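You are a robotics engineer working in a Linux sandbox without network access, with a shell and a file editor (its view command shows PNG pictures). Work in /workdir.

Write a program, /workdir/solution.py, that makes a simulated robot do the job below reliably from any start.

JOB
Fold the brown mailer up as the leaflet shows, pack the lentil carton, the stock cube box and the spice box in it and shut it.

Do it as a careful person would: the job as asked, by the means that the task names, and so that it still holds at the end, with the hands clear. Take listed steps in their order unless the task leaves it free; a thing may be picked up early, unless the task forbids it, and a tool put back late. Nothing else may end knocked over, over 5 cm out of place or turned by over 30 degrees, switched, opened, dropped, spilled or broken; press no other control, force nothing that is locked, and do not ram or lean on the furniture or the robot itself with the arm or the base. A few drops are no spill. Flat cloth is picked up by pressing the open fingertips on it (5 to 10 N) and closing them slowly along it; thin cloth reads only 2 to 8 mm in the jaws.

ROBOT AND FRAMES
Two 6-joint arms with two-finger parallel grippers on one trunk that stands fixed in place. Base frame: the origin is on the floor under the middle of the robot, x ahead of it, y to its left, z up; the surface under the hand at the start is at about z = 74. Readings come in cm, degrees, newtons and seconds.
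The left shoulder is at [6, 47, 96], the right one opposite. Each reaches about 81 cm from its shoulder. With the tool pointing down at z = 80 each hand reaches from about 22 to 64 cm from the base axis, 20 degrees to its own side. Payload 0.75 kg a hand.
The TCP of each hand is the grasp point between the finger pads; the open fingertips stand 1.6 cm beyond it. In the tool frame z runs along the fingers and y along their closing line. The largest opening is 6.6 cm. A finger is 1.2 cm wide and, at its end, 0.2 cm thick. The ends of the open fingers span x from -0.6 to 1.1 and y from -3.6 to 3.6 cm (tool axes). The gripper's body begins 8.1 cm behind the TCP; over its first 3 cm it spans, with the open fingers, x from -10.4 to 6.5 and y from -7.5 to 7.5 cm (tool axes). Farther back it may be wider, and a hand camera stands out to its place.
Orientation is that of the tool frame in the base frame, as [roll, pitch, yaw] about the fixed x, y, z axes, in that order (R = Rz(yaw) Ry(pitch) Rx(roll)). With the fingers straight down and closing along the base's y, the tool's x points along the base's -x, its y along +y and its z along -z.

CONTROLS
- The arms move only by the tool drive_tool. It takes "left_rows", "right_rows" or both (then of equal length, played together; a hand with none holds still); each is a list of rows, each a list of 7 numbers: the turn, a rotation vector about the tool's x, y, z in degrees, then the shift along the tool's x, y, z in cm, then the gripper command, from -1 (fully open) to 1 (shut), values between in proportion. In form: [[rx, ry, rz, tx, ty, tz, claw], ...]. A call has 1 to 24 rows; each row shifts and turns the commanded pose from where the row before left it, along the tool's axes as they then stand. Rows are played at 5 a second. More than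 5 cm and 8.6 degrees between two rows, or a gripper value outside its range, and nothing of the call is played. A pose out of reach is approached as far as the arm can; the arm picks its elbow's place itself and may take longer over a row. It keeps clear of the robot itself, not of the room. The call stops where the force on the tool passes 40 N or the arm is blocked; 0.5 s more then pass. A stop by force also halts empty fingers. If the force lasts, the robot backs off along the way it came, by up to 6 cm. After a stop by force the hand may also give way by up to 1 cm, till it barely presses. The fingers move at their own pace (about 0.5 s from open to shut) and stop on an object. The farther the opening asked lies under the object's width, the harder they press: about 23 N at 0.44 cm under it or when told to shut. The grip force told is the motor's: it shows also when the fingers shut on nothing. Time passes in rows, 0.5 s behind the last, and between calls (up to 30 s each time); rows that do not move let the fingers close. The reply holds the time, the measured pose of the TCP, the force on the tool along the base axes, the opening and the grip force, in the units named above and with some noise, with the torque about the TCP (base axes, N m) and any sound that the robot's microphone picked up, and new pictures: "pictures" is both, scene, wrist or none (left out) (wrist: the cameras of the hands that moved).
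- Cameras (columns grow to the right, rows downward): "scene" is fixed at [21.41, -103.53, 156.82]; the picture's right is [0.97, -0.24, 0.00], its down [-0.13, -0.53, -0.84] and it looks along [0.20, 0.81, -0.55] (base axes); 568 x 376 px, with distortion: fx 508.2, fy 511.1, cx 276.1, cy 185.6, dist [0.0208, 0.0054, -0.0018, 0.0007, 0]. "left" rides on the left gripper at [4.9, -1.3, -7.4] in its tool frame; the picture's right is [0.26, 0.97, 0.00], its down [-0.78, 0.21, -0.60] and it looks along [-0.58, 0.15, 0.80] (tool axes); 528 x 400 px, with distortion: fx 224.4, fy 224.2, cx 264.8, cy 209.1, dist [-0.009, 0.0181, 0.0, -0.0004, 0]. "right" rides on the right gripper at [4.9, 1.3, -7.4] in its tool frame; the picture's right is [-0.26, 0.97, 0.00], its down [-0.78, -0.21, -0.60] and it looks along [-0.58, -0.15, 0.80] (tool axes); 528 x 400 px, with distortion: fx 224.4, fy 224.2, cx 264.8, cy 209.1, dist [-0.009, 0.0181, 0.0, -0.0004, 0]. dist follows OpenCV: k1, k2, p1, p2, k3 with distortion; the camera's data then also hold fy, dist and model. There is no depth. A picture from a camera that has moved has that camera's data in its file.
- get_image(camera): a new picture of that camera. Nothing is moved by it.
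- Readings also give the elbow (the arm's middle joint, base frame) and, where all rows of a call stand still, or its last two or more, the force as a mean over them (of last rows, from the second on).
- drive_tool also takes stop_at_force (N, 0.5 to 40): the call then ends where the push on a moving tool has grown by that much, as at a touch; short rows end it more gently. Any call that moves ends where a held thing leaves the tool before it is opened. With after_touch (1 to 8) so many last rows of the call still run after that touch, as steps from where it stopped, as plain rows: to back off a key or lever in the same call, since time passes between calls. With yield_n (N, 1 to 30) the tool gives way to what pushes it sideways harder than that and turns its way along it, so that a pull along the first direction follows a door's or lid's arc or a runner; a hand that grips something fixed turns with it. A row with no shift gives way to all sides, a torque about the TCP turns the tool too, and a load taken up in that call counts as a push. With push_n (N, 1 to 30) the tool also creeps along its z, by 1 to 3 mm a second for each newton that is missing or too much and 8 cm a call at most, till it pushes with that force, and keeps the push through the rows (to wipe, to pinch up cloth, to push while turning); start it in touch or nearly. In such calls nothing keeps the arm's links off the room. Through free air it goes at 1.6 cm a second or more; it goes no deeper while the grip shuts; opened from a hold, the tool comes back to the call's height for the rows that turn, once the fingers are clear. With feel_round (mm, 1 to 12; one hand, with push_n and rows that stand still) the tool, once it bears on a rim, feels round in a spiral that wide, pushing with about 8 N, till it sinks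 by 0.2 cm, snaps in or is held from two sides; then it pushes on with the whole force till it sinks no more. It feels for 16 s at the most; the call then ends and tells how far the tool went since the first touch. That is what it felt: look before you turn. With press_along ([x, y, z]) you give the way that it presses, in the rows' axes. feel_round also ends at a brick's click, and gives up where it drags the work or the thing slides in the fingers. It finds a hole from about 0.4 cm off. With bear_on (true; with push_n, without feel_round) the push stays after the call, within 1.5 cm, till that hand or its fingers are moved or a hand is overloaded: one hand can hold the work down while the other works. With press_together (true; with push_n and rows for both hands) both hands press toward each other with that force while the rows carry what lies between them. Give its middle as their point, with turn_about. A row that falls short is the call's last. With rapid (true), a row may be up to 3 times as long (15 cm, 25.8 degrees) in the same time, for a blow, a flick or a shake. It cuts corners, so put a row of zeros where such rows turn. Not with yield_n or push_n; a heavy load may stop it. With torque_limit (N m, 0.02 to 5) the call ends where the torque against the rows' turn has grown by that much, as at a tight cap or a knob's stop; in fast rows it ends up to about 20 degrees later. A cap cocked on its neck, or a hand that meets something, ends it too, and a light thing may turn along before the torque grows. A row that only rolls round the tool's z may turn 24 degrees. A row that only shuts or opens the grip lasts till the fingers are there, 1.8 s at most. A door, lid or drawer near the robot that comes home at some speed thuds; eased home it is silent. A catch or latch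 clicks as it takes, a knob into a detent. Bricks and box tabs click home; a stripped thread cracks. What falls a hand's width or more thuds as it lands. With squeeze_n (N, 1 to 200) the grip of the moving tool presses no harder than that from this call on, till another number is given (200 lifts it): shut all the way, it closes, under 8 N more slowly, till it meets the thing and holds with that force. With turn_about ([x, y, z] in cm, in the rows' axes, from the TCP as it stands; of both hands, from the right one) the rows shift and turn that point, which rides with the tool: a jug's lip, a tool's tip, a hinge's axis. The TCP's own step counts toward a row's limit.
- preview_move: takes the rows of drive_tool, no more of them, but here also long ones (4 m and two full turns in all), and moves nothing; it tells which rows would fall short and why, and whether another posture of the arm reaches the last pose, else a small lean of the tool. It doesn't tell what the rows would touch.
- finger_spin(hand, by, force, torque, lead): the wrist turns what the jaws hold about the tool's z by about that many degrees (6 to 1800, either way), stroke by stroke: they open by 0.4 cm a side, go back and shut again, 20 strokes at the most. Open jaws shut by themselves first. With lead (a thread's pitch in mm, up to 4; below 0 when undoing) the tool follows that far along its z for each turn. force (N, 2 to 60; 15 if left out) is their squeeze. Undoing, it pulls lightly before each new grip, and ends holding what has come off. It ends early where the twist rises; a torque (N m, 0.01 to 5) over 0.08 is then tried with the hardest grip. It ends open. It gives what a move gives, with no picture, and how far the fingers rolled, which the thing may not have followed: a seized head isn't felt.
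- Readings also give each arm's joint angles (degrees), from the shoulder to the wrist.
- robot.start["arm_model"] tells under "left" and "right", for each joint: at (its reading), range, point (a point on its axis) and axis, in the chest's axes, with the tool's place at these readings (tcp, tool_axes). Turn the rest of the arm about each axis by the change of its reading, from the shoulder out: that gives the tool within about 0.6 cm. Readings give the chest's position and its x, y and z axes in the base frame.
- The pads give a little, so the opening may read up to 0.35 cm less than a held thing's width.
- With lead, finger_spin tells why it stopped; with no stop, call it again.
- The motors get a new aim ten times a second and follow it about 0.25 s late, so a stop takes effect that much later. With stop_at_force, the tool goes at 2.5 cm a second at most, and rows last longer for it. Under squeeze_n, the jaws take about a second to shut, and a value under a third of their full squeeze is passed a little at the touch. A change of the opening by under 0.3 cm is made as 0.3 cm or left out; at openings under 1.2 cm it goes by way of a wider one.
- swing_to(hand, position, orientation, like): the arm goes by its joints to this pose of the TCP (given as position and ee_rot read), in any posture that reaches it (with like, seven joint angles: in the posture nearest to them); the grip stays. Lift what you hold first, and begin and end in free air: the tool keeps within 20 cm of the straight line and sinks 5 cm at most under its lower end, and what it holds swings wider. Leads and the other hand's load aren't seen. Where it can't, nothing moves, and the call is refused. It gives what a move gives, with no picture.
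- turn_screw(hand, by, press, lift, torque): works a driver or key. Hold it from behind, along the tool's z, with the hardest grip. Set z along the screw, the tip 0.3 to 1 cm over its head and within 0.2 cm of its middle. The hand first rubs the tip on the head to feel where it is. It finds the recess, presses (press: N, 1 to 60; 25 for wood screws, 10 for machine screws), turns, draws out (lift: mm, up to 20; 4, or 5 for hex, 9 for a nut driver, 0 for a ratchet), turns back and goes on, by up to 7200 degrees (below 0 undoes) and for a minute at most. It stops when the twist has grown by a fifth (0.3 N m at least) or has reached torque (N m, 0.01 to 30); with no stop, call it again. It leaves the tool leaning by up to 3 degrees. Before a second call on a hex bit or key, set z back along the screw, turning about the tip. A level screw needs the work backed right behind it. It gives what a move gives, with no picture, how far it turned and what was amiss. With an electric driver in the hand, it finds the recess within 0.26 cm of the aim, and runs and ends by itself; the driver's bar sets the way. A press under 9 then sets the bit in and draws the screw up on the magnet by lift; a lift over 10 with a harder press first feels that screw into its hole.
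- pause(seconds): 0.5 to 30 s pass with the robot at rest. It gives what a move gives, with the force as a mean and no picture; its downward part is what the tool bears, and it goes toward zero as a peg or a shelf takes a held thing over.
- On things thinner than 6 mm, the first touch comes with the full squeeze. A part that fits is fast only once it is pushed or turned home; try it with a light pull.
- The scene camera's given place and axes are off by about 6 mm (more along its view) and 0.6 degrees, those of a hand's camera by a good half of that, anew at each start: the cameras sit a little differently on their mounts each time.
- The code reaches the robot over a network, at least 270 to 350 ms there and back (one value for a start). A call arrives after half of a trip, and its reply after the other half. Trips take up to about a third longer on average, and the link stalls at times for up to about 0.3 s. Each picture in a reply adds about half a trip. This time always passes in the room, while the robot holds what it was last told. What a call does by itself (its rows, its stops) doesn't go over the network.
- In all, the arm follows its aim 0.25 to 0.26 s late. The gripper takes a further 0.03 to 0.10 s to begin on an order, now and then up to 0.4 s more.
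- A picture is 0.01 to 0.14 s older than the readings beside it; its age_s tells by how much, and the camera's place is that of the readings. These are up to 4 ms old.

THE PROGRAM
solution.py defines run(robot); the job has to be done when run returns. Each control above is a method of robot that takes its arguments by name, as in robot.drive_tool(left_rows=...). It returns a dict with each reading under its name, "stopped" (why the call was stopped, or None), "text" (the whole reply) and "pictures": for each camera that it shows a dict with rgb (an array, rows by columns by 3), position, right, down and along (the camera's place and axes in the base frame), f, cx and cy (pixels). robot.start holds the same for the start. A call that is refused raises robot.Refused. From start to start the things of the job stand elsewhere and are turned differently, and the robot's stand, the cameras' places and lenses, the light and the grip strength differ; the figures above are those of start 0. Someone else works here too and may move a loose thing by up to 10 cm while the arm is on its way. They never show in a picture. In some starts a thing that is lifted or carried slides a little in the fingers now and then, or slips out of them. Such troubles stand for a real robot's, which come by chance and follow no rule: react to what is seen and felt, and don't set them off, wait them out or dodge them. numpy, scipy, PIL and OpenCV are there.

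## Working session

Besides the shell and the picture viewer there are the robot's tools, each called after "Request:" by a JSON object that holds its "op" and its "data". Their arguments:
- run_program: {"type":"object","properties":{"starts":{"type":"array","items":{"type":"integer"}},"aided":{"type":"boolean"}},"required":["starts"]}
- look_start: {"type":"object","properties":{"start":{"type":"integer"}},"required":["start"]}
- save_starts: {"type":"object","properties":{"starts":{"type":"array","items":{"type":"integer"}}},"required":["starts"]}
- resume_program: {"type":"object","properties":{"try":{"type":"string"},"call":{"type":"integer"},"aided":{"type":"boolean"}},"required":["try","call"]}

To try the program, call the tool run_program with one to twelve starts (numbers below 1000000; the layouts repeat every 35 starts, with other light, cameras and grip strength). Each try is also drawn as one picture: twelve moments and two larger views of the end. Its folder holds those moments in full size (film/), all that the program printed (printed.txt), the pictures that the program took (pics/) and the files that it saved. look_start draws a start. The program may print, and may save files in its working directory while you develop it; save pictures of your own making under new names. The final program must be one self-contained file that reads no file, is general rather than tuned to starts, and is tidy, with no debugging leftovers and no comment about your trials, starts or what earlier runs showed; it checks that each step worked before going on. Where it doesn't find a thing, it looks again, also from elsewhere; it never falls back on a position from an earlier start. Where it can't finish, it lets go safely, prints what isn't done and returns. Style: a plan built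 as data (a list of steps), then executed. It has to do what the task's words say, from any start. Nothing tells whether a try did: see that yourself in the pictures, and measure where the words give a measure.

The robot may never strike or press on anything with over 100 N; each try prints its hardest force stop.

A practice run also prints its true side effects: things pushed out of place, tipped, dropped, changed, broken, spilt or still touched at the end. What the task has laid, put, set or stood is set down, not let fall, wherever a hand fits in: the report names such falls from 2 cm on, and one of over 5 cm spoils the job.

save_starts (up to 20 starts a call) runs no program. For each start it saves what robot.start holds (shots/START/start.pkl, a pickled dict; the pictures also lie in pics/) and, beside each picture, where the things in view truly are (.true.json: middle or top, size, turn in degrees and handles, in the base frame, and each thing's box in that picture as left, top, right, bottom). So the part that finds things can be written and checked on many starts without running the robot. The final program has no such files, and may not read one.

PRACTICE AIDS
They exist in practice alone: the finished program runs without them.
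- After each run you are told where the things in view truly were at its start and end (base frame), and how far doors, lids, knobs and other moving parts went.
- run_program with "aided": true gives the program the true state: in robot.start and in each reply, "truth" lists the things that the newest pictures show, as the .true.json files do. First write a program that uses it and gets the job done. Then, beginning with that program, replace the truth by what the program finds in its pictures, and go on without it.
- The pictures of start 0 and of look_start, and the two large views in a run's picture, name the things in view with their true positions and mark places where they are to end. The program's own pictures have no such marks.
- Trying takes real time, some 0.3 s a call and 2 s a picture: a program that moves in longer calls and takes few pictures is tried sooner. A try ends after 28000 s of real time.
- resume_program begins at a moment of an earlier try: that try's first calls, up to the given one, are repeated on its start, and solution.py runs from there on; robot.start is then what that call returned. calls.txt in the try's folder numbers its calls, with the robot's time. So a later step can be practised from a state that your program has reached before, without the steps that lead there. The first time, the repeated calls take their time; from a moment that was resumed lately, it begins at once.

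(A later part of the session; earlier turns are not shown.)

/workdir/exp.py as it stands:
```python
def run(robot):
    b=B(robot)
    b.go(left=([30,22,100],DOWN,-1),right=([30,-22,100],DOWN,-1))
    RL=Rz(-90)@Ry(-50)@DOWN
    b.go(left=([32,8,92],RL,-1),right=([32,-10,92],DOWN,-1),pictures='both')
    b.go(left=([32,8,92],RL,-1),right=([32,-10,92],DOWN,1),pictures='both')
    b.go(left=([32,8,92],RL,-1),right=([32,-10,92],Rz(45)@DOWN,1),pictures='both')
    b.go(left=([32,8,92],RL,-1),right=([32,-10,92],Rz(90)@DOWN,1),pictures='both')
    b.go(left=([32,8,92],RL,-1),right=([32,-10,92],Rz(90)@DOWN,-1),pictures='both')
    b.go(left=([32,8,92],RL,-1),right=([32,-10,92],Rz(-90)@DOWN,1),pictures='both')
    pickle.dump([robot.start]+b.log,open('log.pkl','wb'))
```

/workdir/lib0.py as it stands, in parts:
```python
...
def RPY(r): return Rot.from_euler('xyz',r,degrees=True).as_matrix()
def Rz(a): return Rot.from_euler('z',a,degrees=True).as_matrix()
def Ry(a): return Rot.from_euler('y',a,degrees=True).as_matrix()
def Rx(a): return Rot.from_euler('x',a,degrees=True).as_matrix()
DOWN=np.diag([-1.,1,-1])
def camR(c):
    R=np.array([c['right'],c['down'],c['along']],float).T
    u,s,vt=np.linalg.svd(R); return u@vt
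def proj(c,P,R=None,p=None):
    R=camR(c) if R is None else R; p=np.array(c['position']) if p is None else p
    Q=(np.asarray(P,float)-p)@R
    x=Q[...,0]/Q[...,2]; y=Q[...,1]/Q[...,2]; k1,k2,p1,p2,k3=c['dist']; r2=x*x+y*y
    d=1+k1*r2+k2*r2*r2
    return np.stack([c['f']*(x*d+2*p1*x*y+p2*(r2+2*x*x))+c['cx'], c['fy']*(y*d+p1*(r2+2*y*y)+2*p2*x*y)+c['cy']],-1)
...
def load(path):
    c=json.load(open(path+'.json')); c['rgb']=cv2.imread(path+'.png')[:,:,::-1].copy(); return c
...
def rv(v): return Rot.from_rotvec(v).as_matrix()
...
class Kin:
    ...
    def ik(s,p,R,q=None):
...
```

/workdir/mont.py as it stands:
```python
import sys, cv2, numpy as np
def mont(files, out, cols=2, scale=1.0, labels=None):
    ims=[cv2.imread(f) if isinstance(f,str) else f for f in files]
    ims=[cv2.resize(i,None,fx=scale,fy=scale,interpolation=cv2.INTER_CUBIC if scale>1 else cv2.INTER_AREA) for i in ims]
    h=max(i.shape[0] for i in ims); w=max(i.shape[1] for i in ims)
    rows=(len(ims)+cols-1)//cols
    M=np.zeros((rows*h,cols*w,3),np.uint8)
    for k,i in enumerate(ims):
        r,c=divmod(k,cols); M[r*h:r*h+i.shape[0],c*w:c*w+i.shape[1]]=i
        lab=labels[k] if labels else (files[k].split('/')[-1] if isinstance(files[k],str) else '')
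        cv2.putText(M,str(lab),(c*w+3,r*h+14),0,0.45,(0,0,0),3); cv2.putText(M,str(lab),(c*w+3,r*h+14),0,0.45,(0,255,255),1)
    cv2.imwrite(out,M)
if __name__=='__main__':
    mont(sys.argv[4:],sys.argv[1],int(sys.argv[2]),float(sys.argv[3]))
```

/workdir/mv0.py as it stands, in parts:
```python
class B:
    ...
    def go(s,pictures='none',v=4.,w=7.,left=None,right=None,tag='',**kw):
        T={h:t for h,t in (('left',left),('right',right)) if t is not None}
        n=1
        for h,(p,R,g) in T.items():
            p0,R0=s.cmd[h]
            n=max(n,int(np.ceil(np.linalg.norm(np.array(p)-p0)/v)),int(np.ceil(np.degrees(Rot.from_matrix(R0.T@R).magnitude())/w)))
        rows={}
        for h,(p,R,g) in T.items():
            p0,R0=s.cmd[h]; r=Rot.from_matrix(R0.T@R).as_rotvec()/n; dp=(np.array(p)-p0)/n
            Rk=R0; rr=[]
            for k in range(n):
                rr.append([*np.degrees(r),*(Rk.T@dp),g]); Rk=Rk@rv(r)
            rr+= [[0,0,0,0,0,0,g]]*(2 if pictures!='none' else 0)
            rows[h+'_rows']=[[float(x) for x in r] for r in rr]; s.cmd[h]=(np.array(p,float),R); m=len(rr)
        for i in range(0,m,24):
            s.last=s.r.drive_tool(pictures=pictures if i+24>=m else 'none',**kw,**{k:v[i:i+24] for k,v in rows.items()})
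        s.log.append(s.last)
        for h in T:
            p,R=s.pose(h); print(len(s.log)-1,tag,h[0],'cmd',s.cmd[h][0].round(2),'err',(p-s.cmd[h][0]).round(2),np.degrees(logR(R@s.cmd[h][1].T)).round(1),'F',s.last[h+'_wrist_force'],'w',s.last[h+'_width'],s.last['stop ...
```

```bash
cd /workdir; python3 - <<'E'
from lib0 import *
from mont import mont
L=pickle.load(open('runs/006_start0/log.pkl','rb'))
ims=[]
S=22
for i,plane in ((2,'x'),(3,'x'),(5,'y'),(6,'y'),(7,'y')):
    l=L[i]; c=l['pictures']['left']; p=np.array(l['right_position']); R=RPY(l['right_ee_rot'])
    A,Z=np.meshgrid(np.arange(-11,11,1/S),np.arange(-18,5,1/S))
    G=np.stack([A,0*A,Z],-1) if plane=='x' else np.stack([0*A,A,Z],-1)
    uv=proj(c,G@R.T+p).astype(np.float32)
    im=cv2.remap(c['rgb'][:,:,::-1],uv[...,0],uv[...,1],cv2.INTER_CUBIC)
    im=((im/255.)**0.55*255).astype(np.uint8)
    for a in range(-10,11,2): cv2.line(im,((a+11)*S,0),((a+11)*S,23*S),(0,200,0),1); cv2.putText(im,str(a),((a+11)*S,23*S-4),0,0.4,(0,0,255))
    for z in range(-18,5,2): cv2.line(im,(0,(z+18)*S),(22*S,(z+18)*S),(0,200,0),1); cv2.putText(im,str(z),(0,(z+18)*S-2),0,0.4,(0,0,255))
    ims.append(im); print(R.T@(c['position']-p))
ims.append(L[5]['pictures']['scene']['rgb'][:,:,::-1])
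mont(ims,'v/a.png',3,1,labels='xxyyys')
E
```

```text
[ 1.39174321 27.27821736 -1.04518351]
[ 1.46722642 27.05748042 -0.98      ]
[-26.87345664   1.51600503  -0.92884711]
[-26.85115689   1.34520647  -0.94862701]
[26.76583503 -1.10481265 -1.01521618]
```

View /workdir/v/a.png

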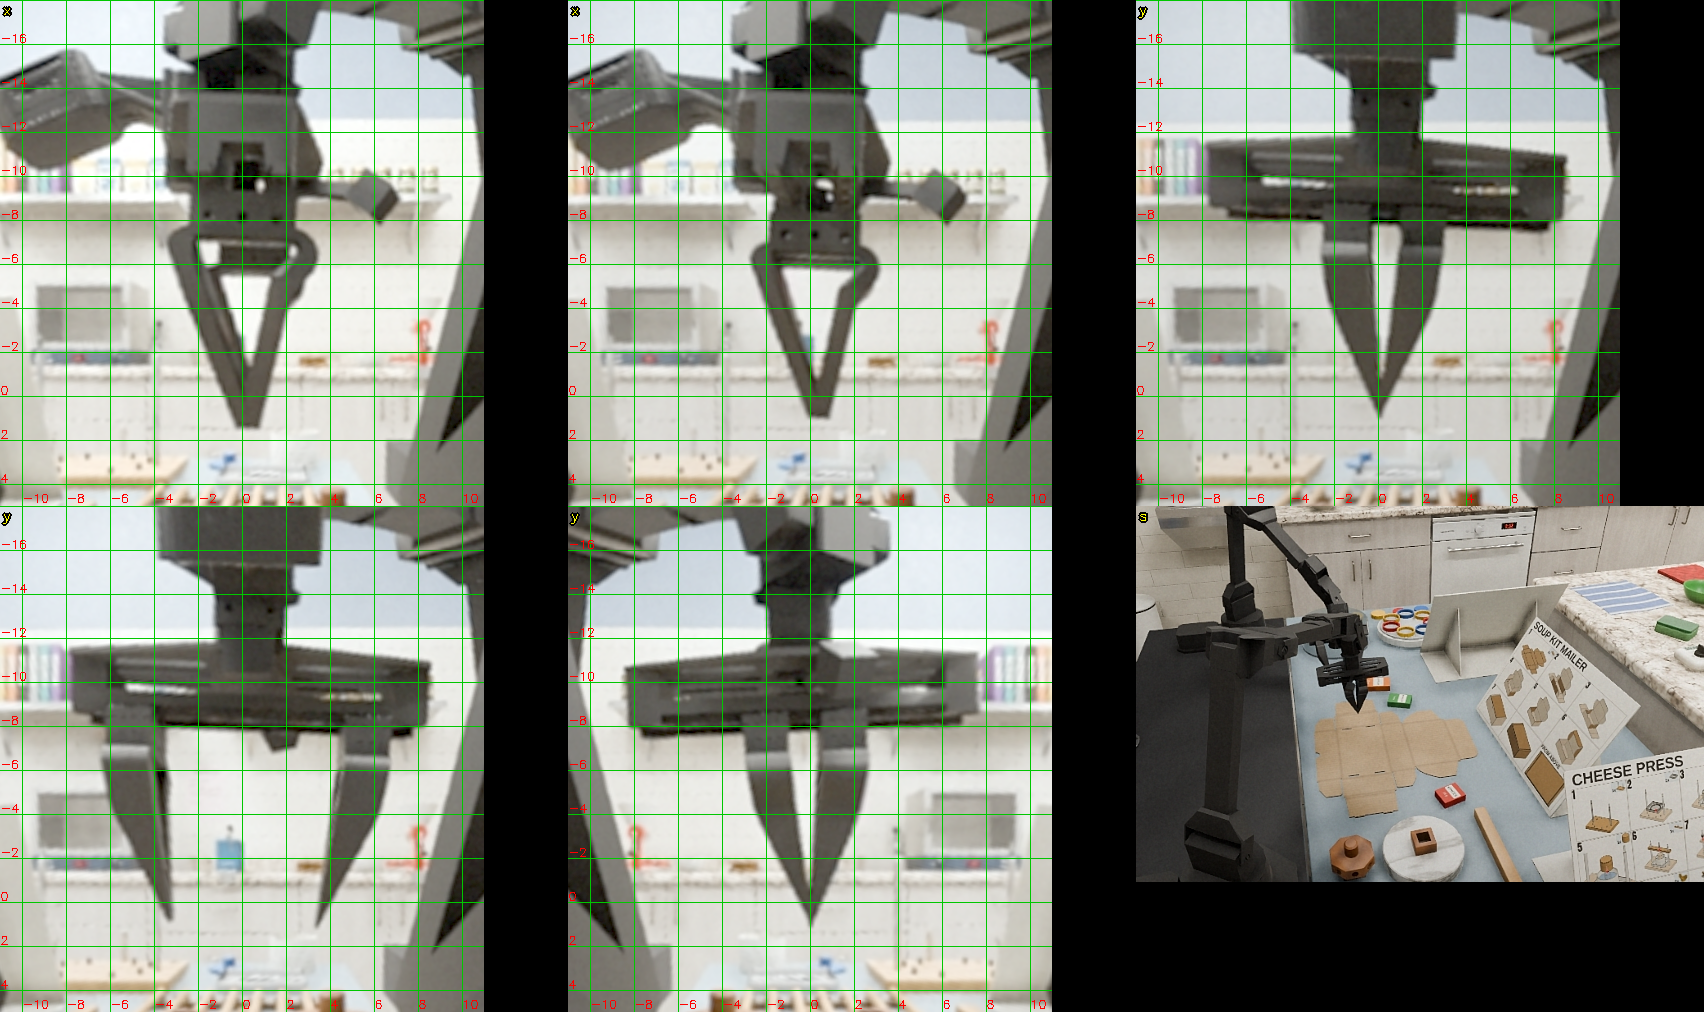

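```bash
cd /workdir; cat > fing.py <<'E'
from lib0 import *
from scipy.optimize import least_squares
from scipy.ndimage import map_coordinates
def lines(m,w):
    # m: tip x1,x2,y,z ; outer edge end x,y (z=-2.2); inner edge end x,y (z=-2.6)
    out=[]
    for s in (-1,1):
        f=lambda x,y,z:np.array([x,s*(w/2+y),z])
        a=f(m[0],m[2]+m[8],m[3]); b=f(m[1],m[2],m[3]+m[9]); o=f(m[4],m[5],-2.2); i=f(m[6],m[7],-2.6); mid=f(0.3,0.5,-0.5)
        for p,q,n in((a,b,6),(a,o,10),(b,i,10)):
            t=np.linspace(.2,.8,n) if n==6 else np.linspace(.05,.95,n)
            for k in t: out.append((p+k*(q-p),q-p,mid))
    return [np.array(x) for x in zip(*out)]
def camtool(l,h):
    c=l['pictures'][h]; p=np.array(l[h+'_position']); R=RPY(l[h+'_ee_rot'])
    return R.T@(c['position']-p), R.T@camR(c)
def meas(c,g,P,D,M,R,p,r):
    u=proj(c,P,R,p); t=proj(c,P+0.01*D,R,p)-u; n=np.c_[-t[:,1],t[:,0]]; n/=np.linalg.norm(n,axis=1)[:,None]
    n*=np.sign(((u-proj(c,M,R,p))*n).sum(1))[:,None]
    s=np.arange(-r,r+.01,.25); S=u[:,None]+n[:,None]*s[None,:,None]
    v=map_coordinates(g,[S[...,1],S[...,0]],order=1,mode='nearest'); d=v[:,6:]-v[:,:-6]; 
    sc=d/(v[:,:-6]+40); k=d.argmax(1)
    out=[];ok=[]
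    for j in range(len(u)):
        i=k[j]+3; lo=v[j,max(i-10,0)]; hi=v[j,min(i+10,len(s)-1)]; seg=v[j,max(i-10,0):i+11]; m=(lo+hi)/2
        cr=np.nonzero((seg[:-1]<m)&(seg[1:]>=m))[0]
        if len(cr)==0 or hi-lo<50 or lo>90: out.append(u[j]);ok.append(0);continue
        e=cr[0]; out.append(u[j]+n[j]*(s[max(i-10,0)+e]+.25*(m-seg[e])/(seg[e+1]-seg[e]))); ok.append(1)
    return np.array(out),n,np.array(ok)
views=[]
for i in range(35):
    l=pickle.load(open(f'shots/{i}/start.pkl','rb'))
    for k,h in enumerate(('left','right')): views.append((2*i+k,l,h))
L=pickle.load(open('runs/005_start0/log.pkl','rb'))
for i in (2,3):
    for k,h in enumerate(('left','right')): views.append((k,L[i],h))
V=[(j,l['pictures'][h],l[h+'_width'],*camtool(l,h),l['pictures'][h]['rgb'].mean(2)) for j,l,h in views]
for v in V[:6]: print(v[3].round(2),v[1]['f'],v[1]['rgb'].shape)
m=np.array([0.85,-0.2,0.0,1.4,1.8,1.5,-1.7,.4,0.05,0.]); X=np.zeros((70,6))
for it,r in enumerate([18,10,6,4,4]):
    ob=[meas(c,g,*lines(m,w),rv(X[j,:3])@R,p+X[j,3:],r) for j,c,w,p,R,g in V]
    def res(z):
        m=z[:10]; X=z[10:].reshape(70,6); o=[]
        for (j,c,w,p,R,g),(u,n,ok) in zip(V,ob):
            o.append(((proj(c,lines(m,w)[0],rv(X[j,:3])@R,p+X[j,3:])-u)*n).sum(1)*ok/0.5)
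        return np.r_[np.concatenate(o),(X/([0.004]*3+[.2]*3)).ravel()]
    sp=np.zeros((len(V)*52+420,430),bool); sp[:len(V)*52,:10]=1
    for k,v in enumerate(V): sp[k*52:k*52+52,10+6*v[0]:16+6*v[0]]=1
    sp[len(V)*52:,10:]=np.eye(420)
    s=least_squares(res,np.r_[m,X.ravel()],jac_sparsity=sp,loss='soft_l1',x_scale='jac',max_nfev=12)
    m=s.x[:10]; X=s.x[10:].reshape(70,6); print(m.round(3),np.median(abs(s.fun[:len(V)*52]))*.5,np.mean([o[2].mean() for o in ob]))
print(X.std(0).round(4),X.mean(0).round(4)); print(X[:4].round(3))
E
time python3 fing.py
```

```text
[ 4.82 -1.24 -7.37] 224.4 (400, 528, 3)
[ 4.88  1.31 -7.41] 224.4 (400, 528, 3)
[ 4.83 -1.22 -7.36] 224.4 (400, 528, 3)
[ 4.85  1.28 -7.37] 224.4 (400, 528, 3)
[ 4.84 -1.34 -7.34] 224.4 (400, 528, 3)
[ 4.83  1.31 -7.37] 224.4 (400, 528, 3)
[ 0.865 -0.177 -0.004  1.451  1.771  1.416 -1.679  0.41   0.023  0.055] 0.8779616903077715 0.9664760914760915
[ 0.891 -0.137 -0.005  1.533  1.727  1.405 -1.641  0.407  0.014  0.052] 0.3380649468760074 0.9849272349272348
[ 0.887 -0.121 -0.008  1.587  1.702  1.493 -1.56   0.373  0.021 -0.02 ] 0.1322127386210703 0.9862266112266114
[ 0.884 -0.112 -0.009  1.616  1.692  1.549 -1.526  0.361  0.03  -0.062] 0.09531202409478509 0.9836278586278585
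[ 0.906 -0.081 -0.006  1.704  1.708  1.67  -1.539  0.381  0.039 -0.093] 0.08413104195294055 0.9857068607068608
[0.0037 0.0023 0.0044 0.2735 0.2325 0.3765] [-0.0001  0.      0.      0.0122 -0.0022 -0.0286]
[[ 0.004  0.007 -0.002  0.01   0.088  0.027]
 [ 0.004 -0.001 -0.004 -0.244  0.076  0.219]
 [-0.002  0.002 -0.001 -0.115  0.411  0.384]
 [-0.005  0.003  0.007  0.449  0.658 -0.376]]
real	0m12.637s
user	0m12.457s
sys	0m0.280s
```

```bash
cd /workdir; python3 - <<'E'
src=open('fing.py').read().split("for it,r in")[0]
exec(src)
for it,r in enumerate([18,18,10,6,4,4,4]):
    H=np.zeros((430,430)); b=np.zeros(430); allr=[]
    for j,c,w,p,R,g in V:
        u,n,ok=meas(c,g,*lines(m,w),rv(X[j,:3])@R,p+X[j,3:],r)
        f=lambda z:((proj(c,lines(z[:10],w)[0],rv(z[10:13])@R,p+z[13:])-u)*n).sum(1)*ok/0.3
        z=np.r_[m,X[j]]; r0=f(z); J=np.array([(f(z+1e-5*e)-r0)/1e-5 for e in np.eye(16)]).T
        W=1/np.sqrt(1+(r0/(r*.5))**2); ix=np.r_[0:10,10+6*j:16+6*j]
        H[np.ix_(ix,ix)]+=J.T@(J*W[:,None]); b[ix]+=J.T@(W*r0); allr+=list(abs(r0)*.3)
    pr=np.r_[np.zeros(10),np.tile(1/np.array([.004]*3+[.25]*3)**2,70)]
    d=-np.linalg.solve(H+np.diag(pr+1e-1),b+pr*np.r_[m,X.ravel()]); m=m+d[:10]; X=X+d[10:].reshape(70,6)
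    print(m.round(3),np.median(allr))
print(X.std(0).round(4),X.mean(0).round(4)); print(X[:4].round(3))
E
```

```text
[ 4.82 -1.24 -7.37] 224.4 (400, 528, 3)
[ 4.88  1.31 -7.41] 224.4 (400, 528, 3)
[ 4.83 -1.22 -7.36] 224.4 (400, 528, 3)
[ 4.85  1.28 -7.37] 224.4 (400, 528, 3)
[ 4.84 -1.34 -7.34] 224.4 (400, 528, 3)
[ 4.83  1.31 -7.37] 224.4 (400, 528, 3)
[ 0.854 -0.15   0.013  1.792  1.731  1.63  -1.581  0.399  0.029 -0.305] 4.24246956397346
[ 0.886 -0.096 -0.003  1.751  1.717  1.645 -1.578  0.391  0.042 -0.074] 0.3228375623176877
[ 0.89  -0.095 -0.005  1.743  1.71   1.66  -1.563  0.385  0.041 -0.098] 0.10894779451274234
[ 0.891 -0.095 -0.005  1.741  1.707  1.667 -1.563  0.384  0.04  -0.096] 0.08831517744090658
[ 0.892 -0.094 -0.005  1.737  1.707  1.665 -1.56   0.383  0.039 -0.094] 0.0845888415430954
[ 0.892 -0.094 -0.005  1.737  1.708  1.663 -1.56   0.383  0.039 -0.094] 0.08301079421127328
[ 0.892 -0.094 -0.005  1.737  1.708  1.663 -1.56   0.383  0.039 -0.094] 0.08238747072059871
[0.004  0.0028 0.0046 0.2719 0.2336 0.3775] [-0.0002 -0.     -0.0001 -0.     -0.0038  0.0004]
[[ 0.005  0.007 -0.002 -0.003  0.087  0.049]
 [ 0.004 -0.001 -0.003 -0.261  0.076  0.246]
 [-0.002  0.002 -0.001 -0.126  0.4    0.417]
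 [-0.005  0.004  0.008  0.43   0.662 -0.353]]
```

```bash
cd /workdir; cat > exp.py <<'E'
def run(robot):
    b=B(robot); rs=np.random.RandomState(1); C=[]
    b.go(left=([30,22,95],DOWN,-1),right=([30,-22,95],DOWN,-1))
    P=np.array([33,-14,84.]); A=np.array([20,0,30.]); S=np.diag([1.,-1,1])
    for i in range(90):
        sc=[3,1,0.3][i%3] if i<60 else 0.15
        P=np.clip(P+rs.randn(3)*sc,[27,-22,80],[40,-13,90]); A=np.clip(A+rs.randn(3)*sc*3,[0,-20,0],[40,10,60])
        R=Rx(A[0])@Ry(A[1])@Rz(A[2])@DOWN
        b.go(right=(P,R,-1),left=(S@P,S@R@S,-1),v=1.5); C.append((dict(b.cmd),b.last))
        if i%10==0:
            for k in range(3):
                b.last=robot.pause(seconds=2); C.append((dict(b.cmd),b.last))
    pickle.dump((robot.start,C),open('log.pkl','wb'))
E
sed -i 's/p,R=s.pose(h); print(len/p,R=s.pose(h); 0 and print(len/' mv0.py; cat lib0.py mv0.py exp.py > solution.py
```

```text
(no output)
```

Request:
{"op": "run_program", "data": {"starts": [0]}}

```text
start 0: the program ran to its end; ended at 194 s after 118 calls; force stops 0; side effects: none; picture: runs/007_start0/film.png
truly, at the start (base frame, cm): brown mailer middle [33.6, -3.4, 74.1], turned -93.0 degrees; lentil carton middle [42.2, 25.1, 74.9], turned -101.0 degrees; brown mailer inside top [34.0, -3.4, 74.3], turned -93.0 degrees; stock cube box middle [47.4, 14.7, 74.9], turned -113.0 degrees; spice box middle [50.0, -24.7, 74.9], turned -76.0 degrees; brown mailer right outer wall middle [33.0, -16.1, 74.1], turned to -0.0 degrees (shut 90.0, open 0.0); brown mailer right wall top middle [32.8, -19.4, 74.1], turned to 0.0 degrees (shut 90.0, open 0.0); brown mailer right back ear middle [41.7, -15.9, 74.1], turned to 0.0 degrees (shut 90.0, open 0.0); brown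 mailer back wall middle [42.4, -3.8, 74.1], turned to -0.0 degrees (shut 90.0, open 0.0); brown mailer right front ear middle [24.4, -15.0, 74.1], turned to -0.0 degrees (shut 90.0, open 0.0); brown mailer front wall middle [24.9, -2.9, 74.1], turned to 0.0 degrees (shut 90.0, open 0.0); brown mailer right inner wall middle [32.7, -22.5, 74.1], turned to 0.0 degrees (shut 90.0, open 0.0); brown mailer left wall top middle [34.4, 12.6, 74.1], turned to 0.0 degrees (shut 90.0, open 0.0); brown mailer left outer wall middle [34.3, 9.3, 74.1], turned to -0.0 degrees (shut 90.0, open 0.0); brown mailer left inner wall middle [34.6, 15.8, 74.1], turned to 0.0 degrees (shut 90.0, open 0.0); brown mailer right lid wing middle [50.6, -15.1, 74.1], turned to 0.0 degrees (shut 90.0, open 0.0)
truly, at the end (base frame, cm): brown mailer middle [33.6, -3.4, 74.1], turned -93.0 degrees; lentil carton middle [42.2, 25.1, 74.9], turned -101.0 degrees; brown mailer inside top [34.0, -3.4, 74.3], turned -93.0 degrees; stock cube box middle [47.4, 14.7, 74.9], turned -113.0 degrees; spice box middle [50.0, -24.7, 74.9], turned -76.0 degrees; brown mailer right outer wall middle [33.0, -16.1, 74.1], turned to -0.0 degrees (shut 90.0, open 0.0); brown mailer left wall top middle [34.4, 12.6, 74.1], turned to 0.0 degrees (shut 90.0, open 0.0); brown mailer left inner wall middle [34.6, 15.8, 74.1], turned to 0.0 degrees (shut 90.0, open 0.0); brown mailer left outer wall middle [34.3, 9.3, 74.1], turned to -0.0 degrees (shut 90.0, open 0.0); brown mailer right front ear middle [24.4, -15.0, 74.1], turned to -0.0 degrees (shut 90.0, open 0.0); brown mailer left front ear middle [25.6, 9.1, 74.1], turned to -0.0 degrees (shut 90.0, open 0.0); brown mailer right wall top middle [32.8, -19.4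, 74.1], turned to 0.0 degrees (shut 90.0, open 0.0); brown mailer right inner wall middle [32.7, -22.5, 74.1], turned to 0.0 degrees (shut 90.0, open 0.0); brown mailer front wall middle [24.9, -2.9, 74.1], turned to 0.0 degrees (shut 90.0, open 0.0); brown mailer right back ear middle [41.7, -15.9, 74.1], turned to 0.0 degrees (shut 90.0, open 0.0); brown mailer left back ear middle [42.9, 8.3, 74.1], turned to 0.0 degrees (shut 90.0, open 0.0)
truly, parts that move: brown mailer right outer wall turns from 90 (shut) to 0 (open) degrees: -0 at the start, -0 to -0 on the way, -0 at the end; brown mailer right wall top turns from 90 (shut) to 0 (open) degrees: 0 at the start, 0 to 0 on the way, 0 at the end; brown mailer right back ear turns from 90 (shut) to 0 (open) degrees: 0 at the start, 0 to 0 on the way, 0 at the end; brown mailer back wall turns from 90 (shut) to 0 (open) degrees: -0 at the start, -0 to -0 on the way, -0 at the end; brown mailer right front ear turns from 90 (shut) to 0 (open) degrees: -0 at the start, -0 to -0 on the way, -0 at the end; brown mailer front wall turns from 90 (shut) to 0 (open) degrees: 0 at the start, 0 to 0 on the way, 0 at the end; brown mailer right inner wall turns from 90 (shut) to 0 (open) degrees: 0 at the start, 0 to 0 on the way, 0 at the end; brown mailer left wall top turns from 90 (shut) to 0 (open) degrees: 0 at the start, 0 to 0 on the way, 0 at the end
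```

```bash
cd /workdir; python3 - <<'E'
from lib0 import *
np.set_printoptions(linewidth=200,suppress=True)
s,C=pickle.load(open('runs/007_start0/log.pkl','rb'))
for h in ('right','left'):
    K=Kin(s['arm_model'][h]); Q=[];E=[]
    for cmd,l in C:
        q=np.array(l[h+'_joint angles'])[[0,1,3,4,5,6]]
        qm,_=K.ik(np.array(l[h+'_position']),RPY(l[h+'_ee_rot']),q); qc,_=K.ik(*cmd[h],q)
        Q.append(qc);E.append(qm-qc)
    Q=np.array(Q);E=np.array(E); D=np.diff(Q,axis=0,prepend=Q[:1])
    if h=='right':
        for i in list(range(0,22))+list(range(85,100)): print(i,D[i].round(2),E[i].round(2),C[i][1][h+'_wrist_force'],C[i][1]['time_s'])
    for j in range(6):
        print(h,j,[ (round(E[m,j].mean(),2),round(E[m,j].std(),2)) for m in (D[:,j]>1,D[:,j]<-1)])
E
```

```text
0 [0. 0. 0. 0. 0. 0.] [ 0.13 -0.3   0.25  0.01  0.13  0.14] [-5.0, -3.7, 1.6] 4.7
1 [-0. -0.  0.  0. -0. -0.] [ 0.1  -0.28  0.23  0.27 -0.1  -0.27] [-1.5, -1.3, 1.4] 7.7
2 [0. 0. 0. 0. 0. 0.] [ 0.09 -0.25  0.19  0.27 -0.11 -0.18] [-1.6, 0.0, 0.7] 10.6
3 [-0.  0. -0.  0.  0. -0.] [ 0.08 -0.21  0.15  0.27 -0.11 -0.19] [-1.1, -0.2, 1.1] 13.5
4 [-2.43  2.38 -4.9  -0.12  5.26  4.58] [ 0.02 -0.7   0.88  0.29 -0.5  -0.22] [-6.9, -4.8, 0.7] 14.8
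5 [ 0.33 -0.4  -0.19 -1.12  0.82  1.96] [-0.17 -0.25  0.65  0.34 -0.23 -0.37] [-3.7, -3.2, -1.8] 16.0
6 [ -1.85   3.05   3.53  12.74  -9.34 -17.06] [ 0.21 -0.68 -0.26  0.02  0.34 -0.06] [1.5, 1.1, 1.8] 17.4
7 [ 0.17 -0.11 -0.6  -3.86  0.64  1.64] [ 0.02 -0.58  0.48  0.81 -0.18 -0.58] [-3.5, -2.5, 0.9] 18.5
8 [ 0.43 -0.51  0.73 -1.05 -0.64  1.11] [-0.19 -0.04 -0.3   0.28  0.61 -0.42] [1.7, 0.4, 1.3] 19.7
9 [  1.47 -11.02   9.58   6.95  -2.94   4.53] [-0.09  0.79 -0.07  0.08 -0.02 -0.33] [7.0, 4.8, -3.1] 21.6
10 [ 2.99  1.23 -2.73 -2.74  1.36 -0.99] [-0.03 -0.44  0.65  0.37 -0.29  0.29] [-4.9, -4.7, -0.4] 22.9
11 [ 0.57 -0.29  0.1  -0.98 -0.86  1.57] [-0.1  -0.15  0.43  0.49  0.2  -0.41] [-3.5, -2.3, 0.8] 24.0
12 [ -2.83  -3.33   2.73  11.04   1.6  -18.47] [ 0.08  1.03 -0.73 -0.3   0.05  0.29] [6.1, 5.4, -2.7] 25.4
13 [ 0.68 -0.85 -0.01 -1.15  1.56  2.08] [-0.18  0.95 -0.45 -0.07  0.26  0.36] [2.2, 3.3, -4.7] 26.5
14 [ 0.  0. -0. -0.  0.  0.] [-0.22  0.76 -0.4  -0.01  0.35  0.21] [3.0, 4.1, -3.4] 29.4
15 [-0.  0. -0. -0.  0.  0.] [-0.22  0.7  -0.36 -0.02  0.37  0.24] [3.4, 3.1, -3.7] 32.3
16 [0. 0. 0. 0. 0. 0.] [-0.16  0.63 -0.39 -0.06  0.33  0.31] [2.6, 1.9, -2.7] 35.1
17 [ 0.49 -0.74 -0.9  -2.63  0.22  3.41] [-0.19  0.84  0.41  0.24  0.16  0.04] [0.1, -0.5, -4.8] 36.2
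18 [  6.43   3.47 -11.82 -22.14  12.25  15.2 ] [-0.05 -0.76  0.87  0.18 -0.48  0.09] [-5.7, -5.8, -0.5] 37.8
19 [-0.19  0.95 -1.09 -0.12  0.99 -1.28] [ 0.16 -0.59  0.44  0.16  0.12  0.38] [-6.0, -5.7, -1.3] 38.9
20 [-0.19  0.15  0.22  0.39 -0.46 -1.47] [ 0.16 -0.54  0.04 -0.    0.11  0.28] [-1.5, -0.3, 2.0] 40.1
21 [ -2.24   9.62 -13.96  -2.72  10.86  -0.51] [-0.1  -0.56  0.81  0.47 -0.54 -0.19] [-6.3, -5.7, -1.4] 41.6
85 [ 0.03 -0.09  0.11 -0.04 -0.45  0.3 ] [-0.02  0.66 -0.52 -0.22  0.44  0.32] [4.1, 3.1, -3.9] 147.7
86 [ 0.63 -0.12  0.46  0.84 -1.01 -0.69] [ 0.    0.75 -0.65  0.04  0.4  -0.18] [5.0, 3.4, -2.0] 148.8
87 [ 0.31 -0.41  1.14  2.3  -1.08 -2.02] [-0.08  0.78 -0.61 -0.29  0.37  0.35] [6.5, 4.0, -2.6] 149.9
88 [ 0.5  -0.11  0.3   0.59 -1.35  0.21] [-0.03  0.75 -0.5  -0.12  0.22  0.02] [5.7, 4.2, -2.8] 151.1
89 [-0.45  0.68 -0.39  1.44  1.03 -1.68] [ 0.23  0.05 -0.19  0.1  -0.29 -0.13] [1.3, 0.4, -1.0] 152.4
90 [-0.21 -0.36  1.2   1.53 -0.07 -0.91] [ 0.22  0.41 -0.74 -0.16 -0.03  0.14] [4.2, 2.6, -1.9] 153.5
91 [ 0.18  0.63 -0.99 -1.08  0.92  1.17] [ 0.01 -0.24  0.31  0.37 -0.25 -0.33] [-3.6, -1.8, -0.2] 154.6
92 [ 0.  0. -0. -0.  0.  0.] [ 0.06 -0.27  0.24  0.19 -0.25 -0.17] [-2.9, -1.2, -0.8] 157.6
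93 [ 0.  0. -0. -0.  0.  0.] [ 0.06 -0.25  0.11  0.08 -0.2  -0.03] [-1.2, -1.3, 0.4] 160.5
94 [ 0. -0. -0. -0.  0.  0.] [ 0.04 -0.23  0.06  0.14 -0.14 -0.19] [-2.5, -0.9, 0.1] 163.5
95 [ 0.04  0.19 -0.38 -0.61  0.58  0.12] [ 0.02 -0.39  0.19  0.17 -0.09  0.3 ] [-4.5, -2.6, 1.2] 164.6
96 [-0.21 -0.02 -0.42 -0.57  0.56  0.05] [ 0.05 -0.38  0.39  0.4  -0.11 -0.22] [-4.3, -3.3, 0.3] 165.7
97 [ 0.67 -0.01 -0.64 -1.44 -0.66  1.45] [-0.14 -0.33  0.47  0.63  0.13 -0.52] [-4.1, -3.5, 0.6] 166.8
98 [ 0.02  0.12  0.38  1.18 -0.4  -1.86] [-0.21 -0.33 -0.12 -0.14  0.65  0.1 ] [-2.5, -2.5, 1.6] 167.9
99 [ 0.26  0.12 -0.61 -0.97  0.55  1.64] [ 0.01 -0.49  0.36  0.26 -0.1  -0.2 ] [-4.1, -3.9, 1.0] 169.0
right 0 [(np.float64(-0.04), np.float64(0.09)), (np.float64(0.06), np.float64(0.11))]
right 1 [(np.float64(-0.56), np.float64(0.12)), (np.float64(0.96), np.float64(0.27))]
right 2 [(np.float64(-0.58), np.float64(0.22)), (np.float64(0.61), np.float64(0.21))]
right 3 [(np.float64(-0.14), np.float64(0.22)), (np.float64(0.34), np.float64(0.24))]
right 4 [(np.float64(-0.26), np.float64(0.22)), (np.float64(0.34), np.float64(0.22))]
right 5 [(np.float64(-0.12), np.float64(0.34)), (np.float64(0.21), np.float64(0.25))]
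left 0 [(np.float64(-0.17), np.float64(0.07)), (np.float64(0.0), np.float64(0.19))]
left 1 [(np.float64(-0.48), np.float64(0.2)), (np.float64(0.99), np.float64(0.17))]
left 2 [(np.float64(-0.62), np.float64(0.2)), (np.float64(0.55), np.float64(0.19))]
left 3 [(np.float64(-0.04), np.float64(0.24)), (np.float64(0.57), np.float64(0.36))]
left 4 [(np.float64(-0.13), np.float64(0.2)), (np.float64(0.4), np.float64(0.25))]
left 5 [(np.float64(-0.37), np.float64(0.4)), (np.float64(0.11), np.float64(0.3))]
```

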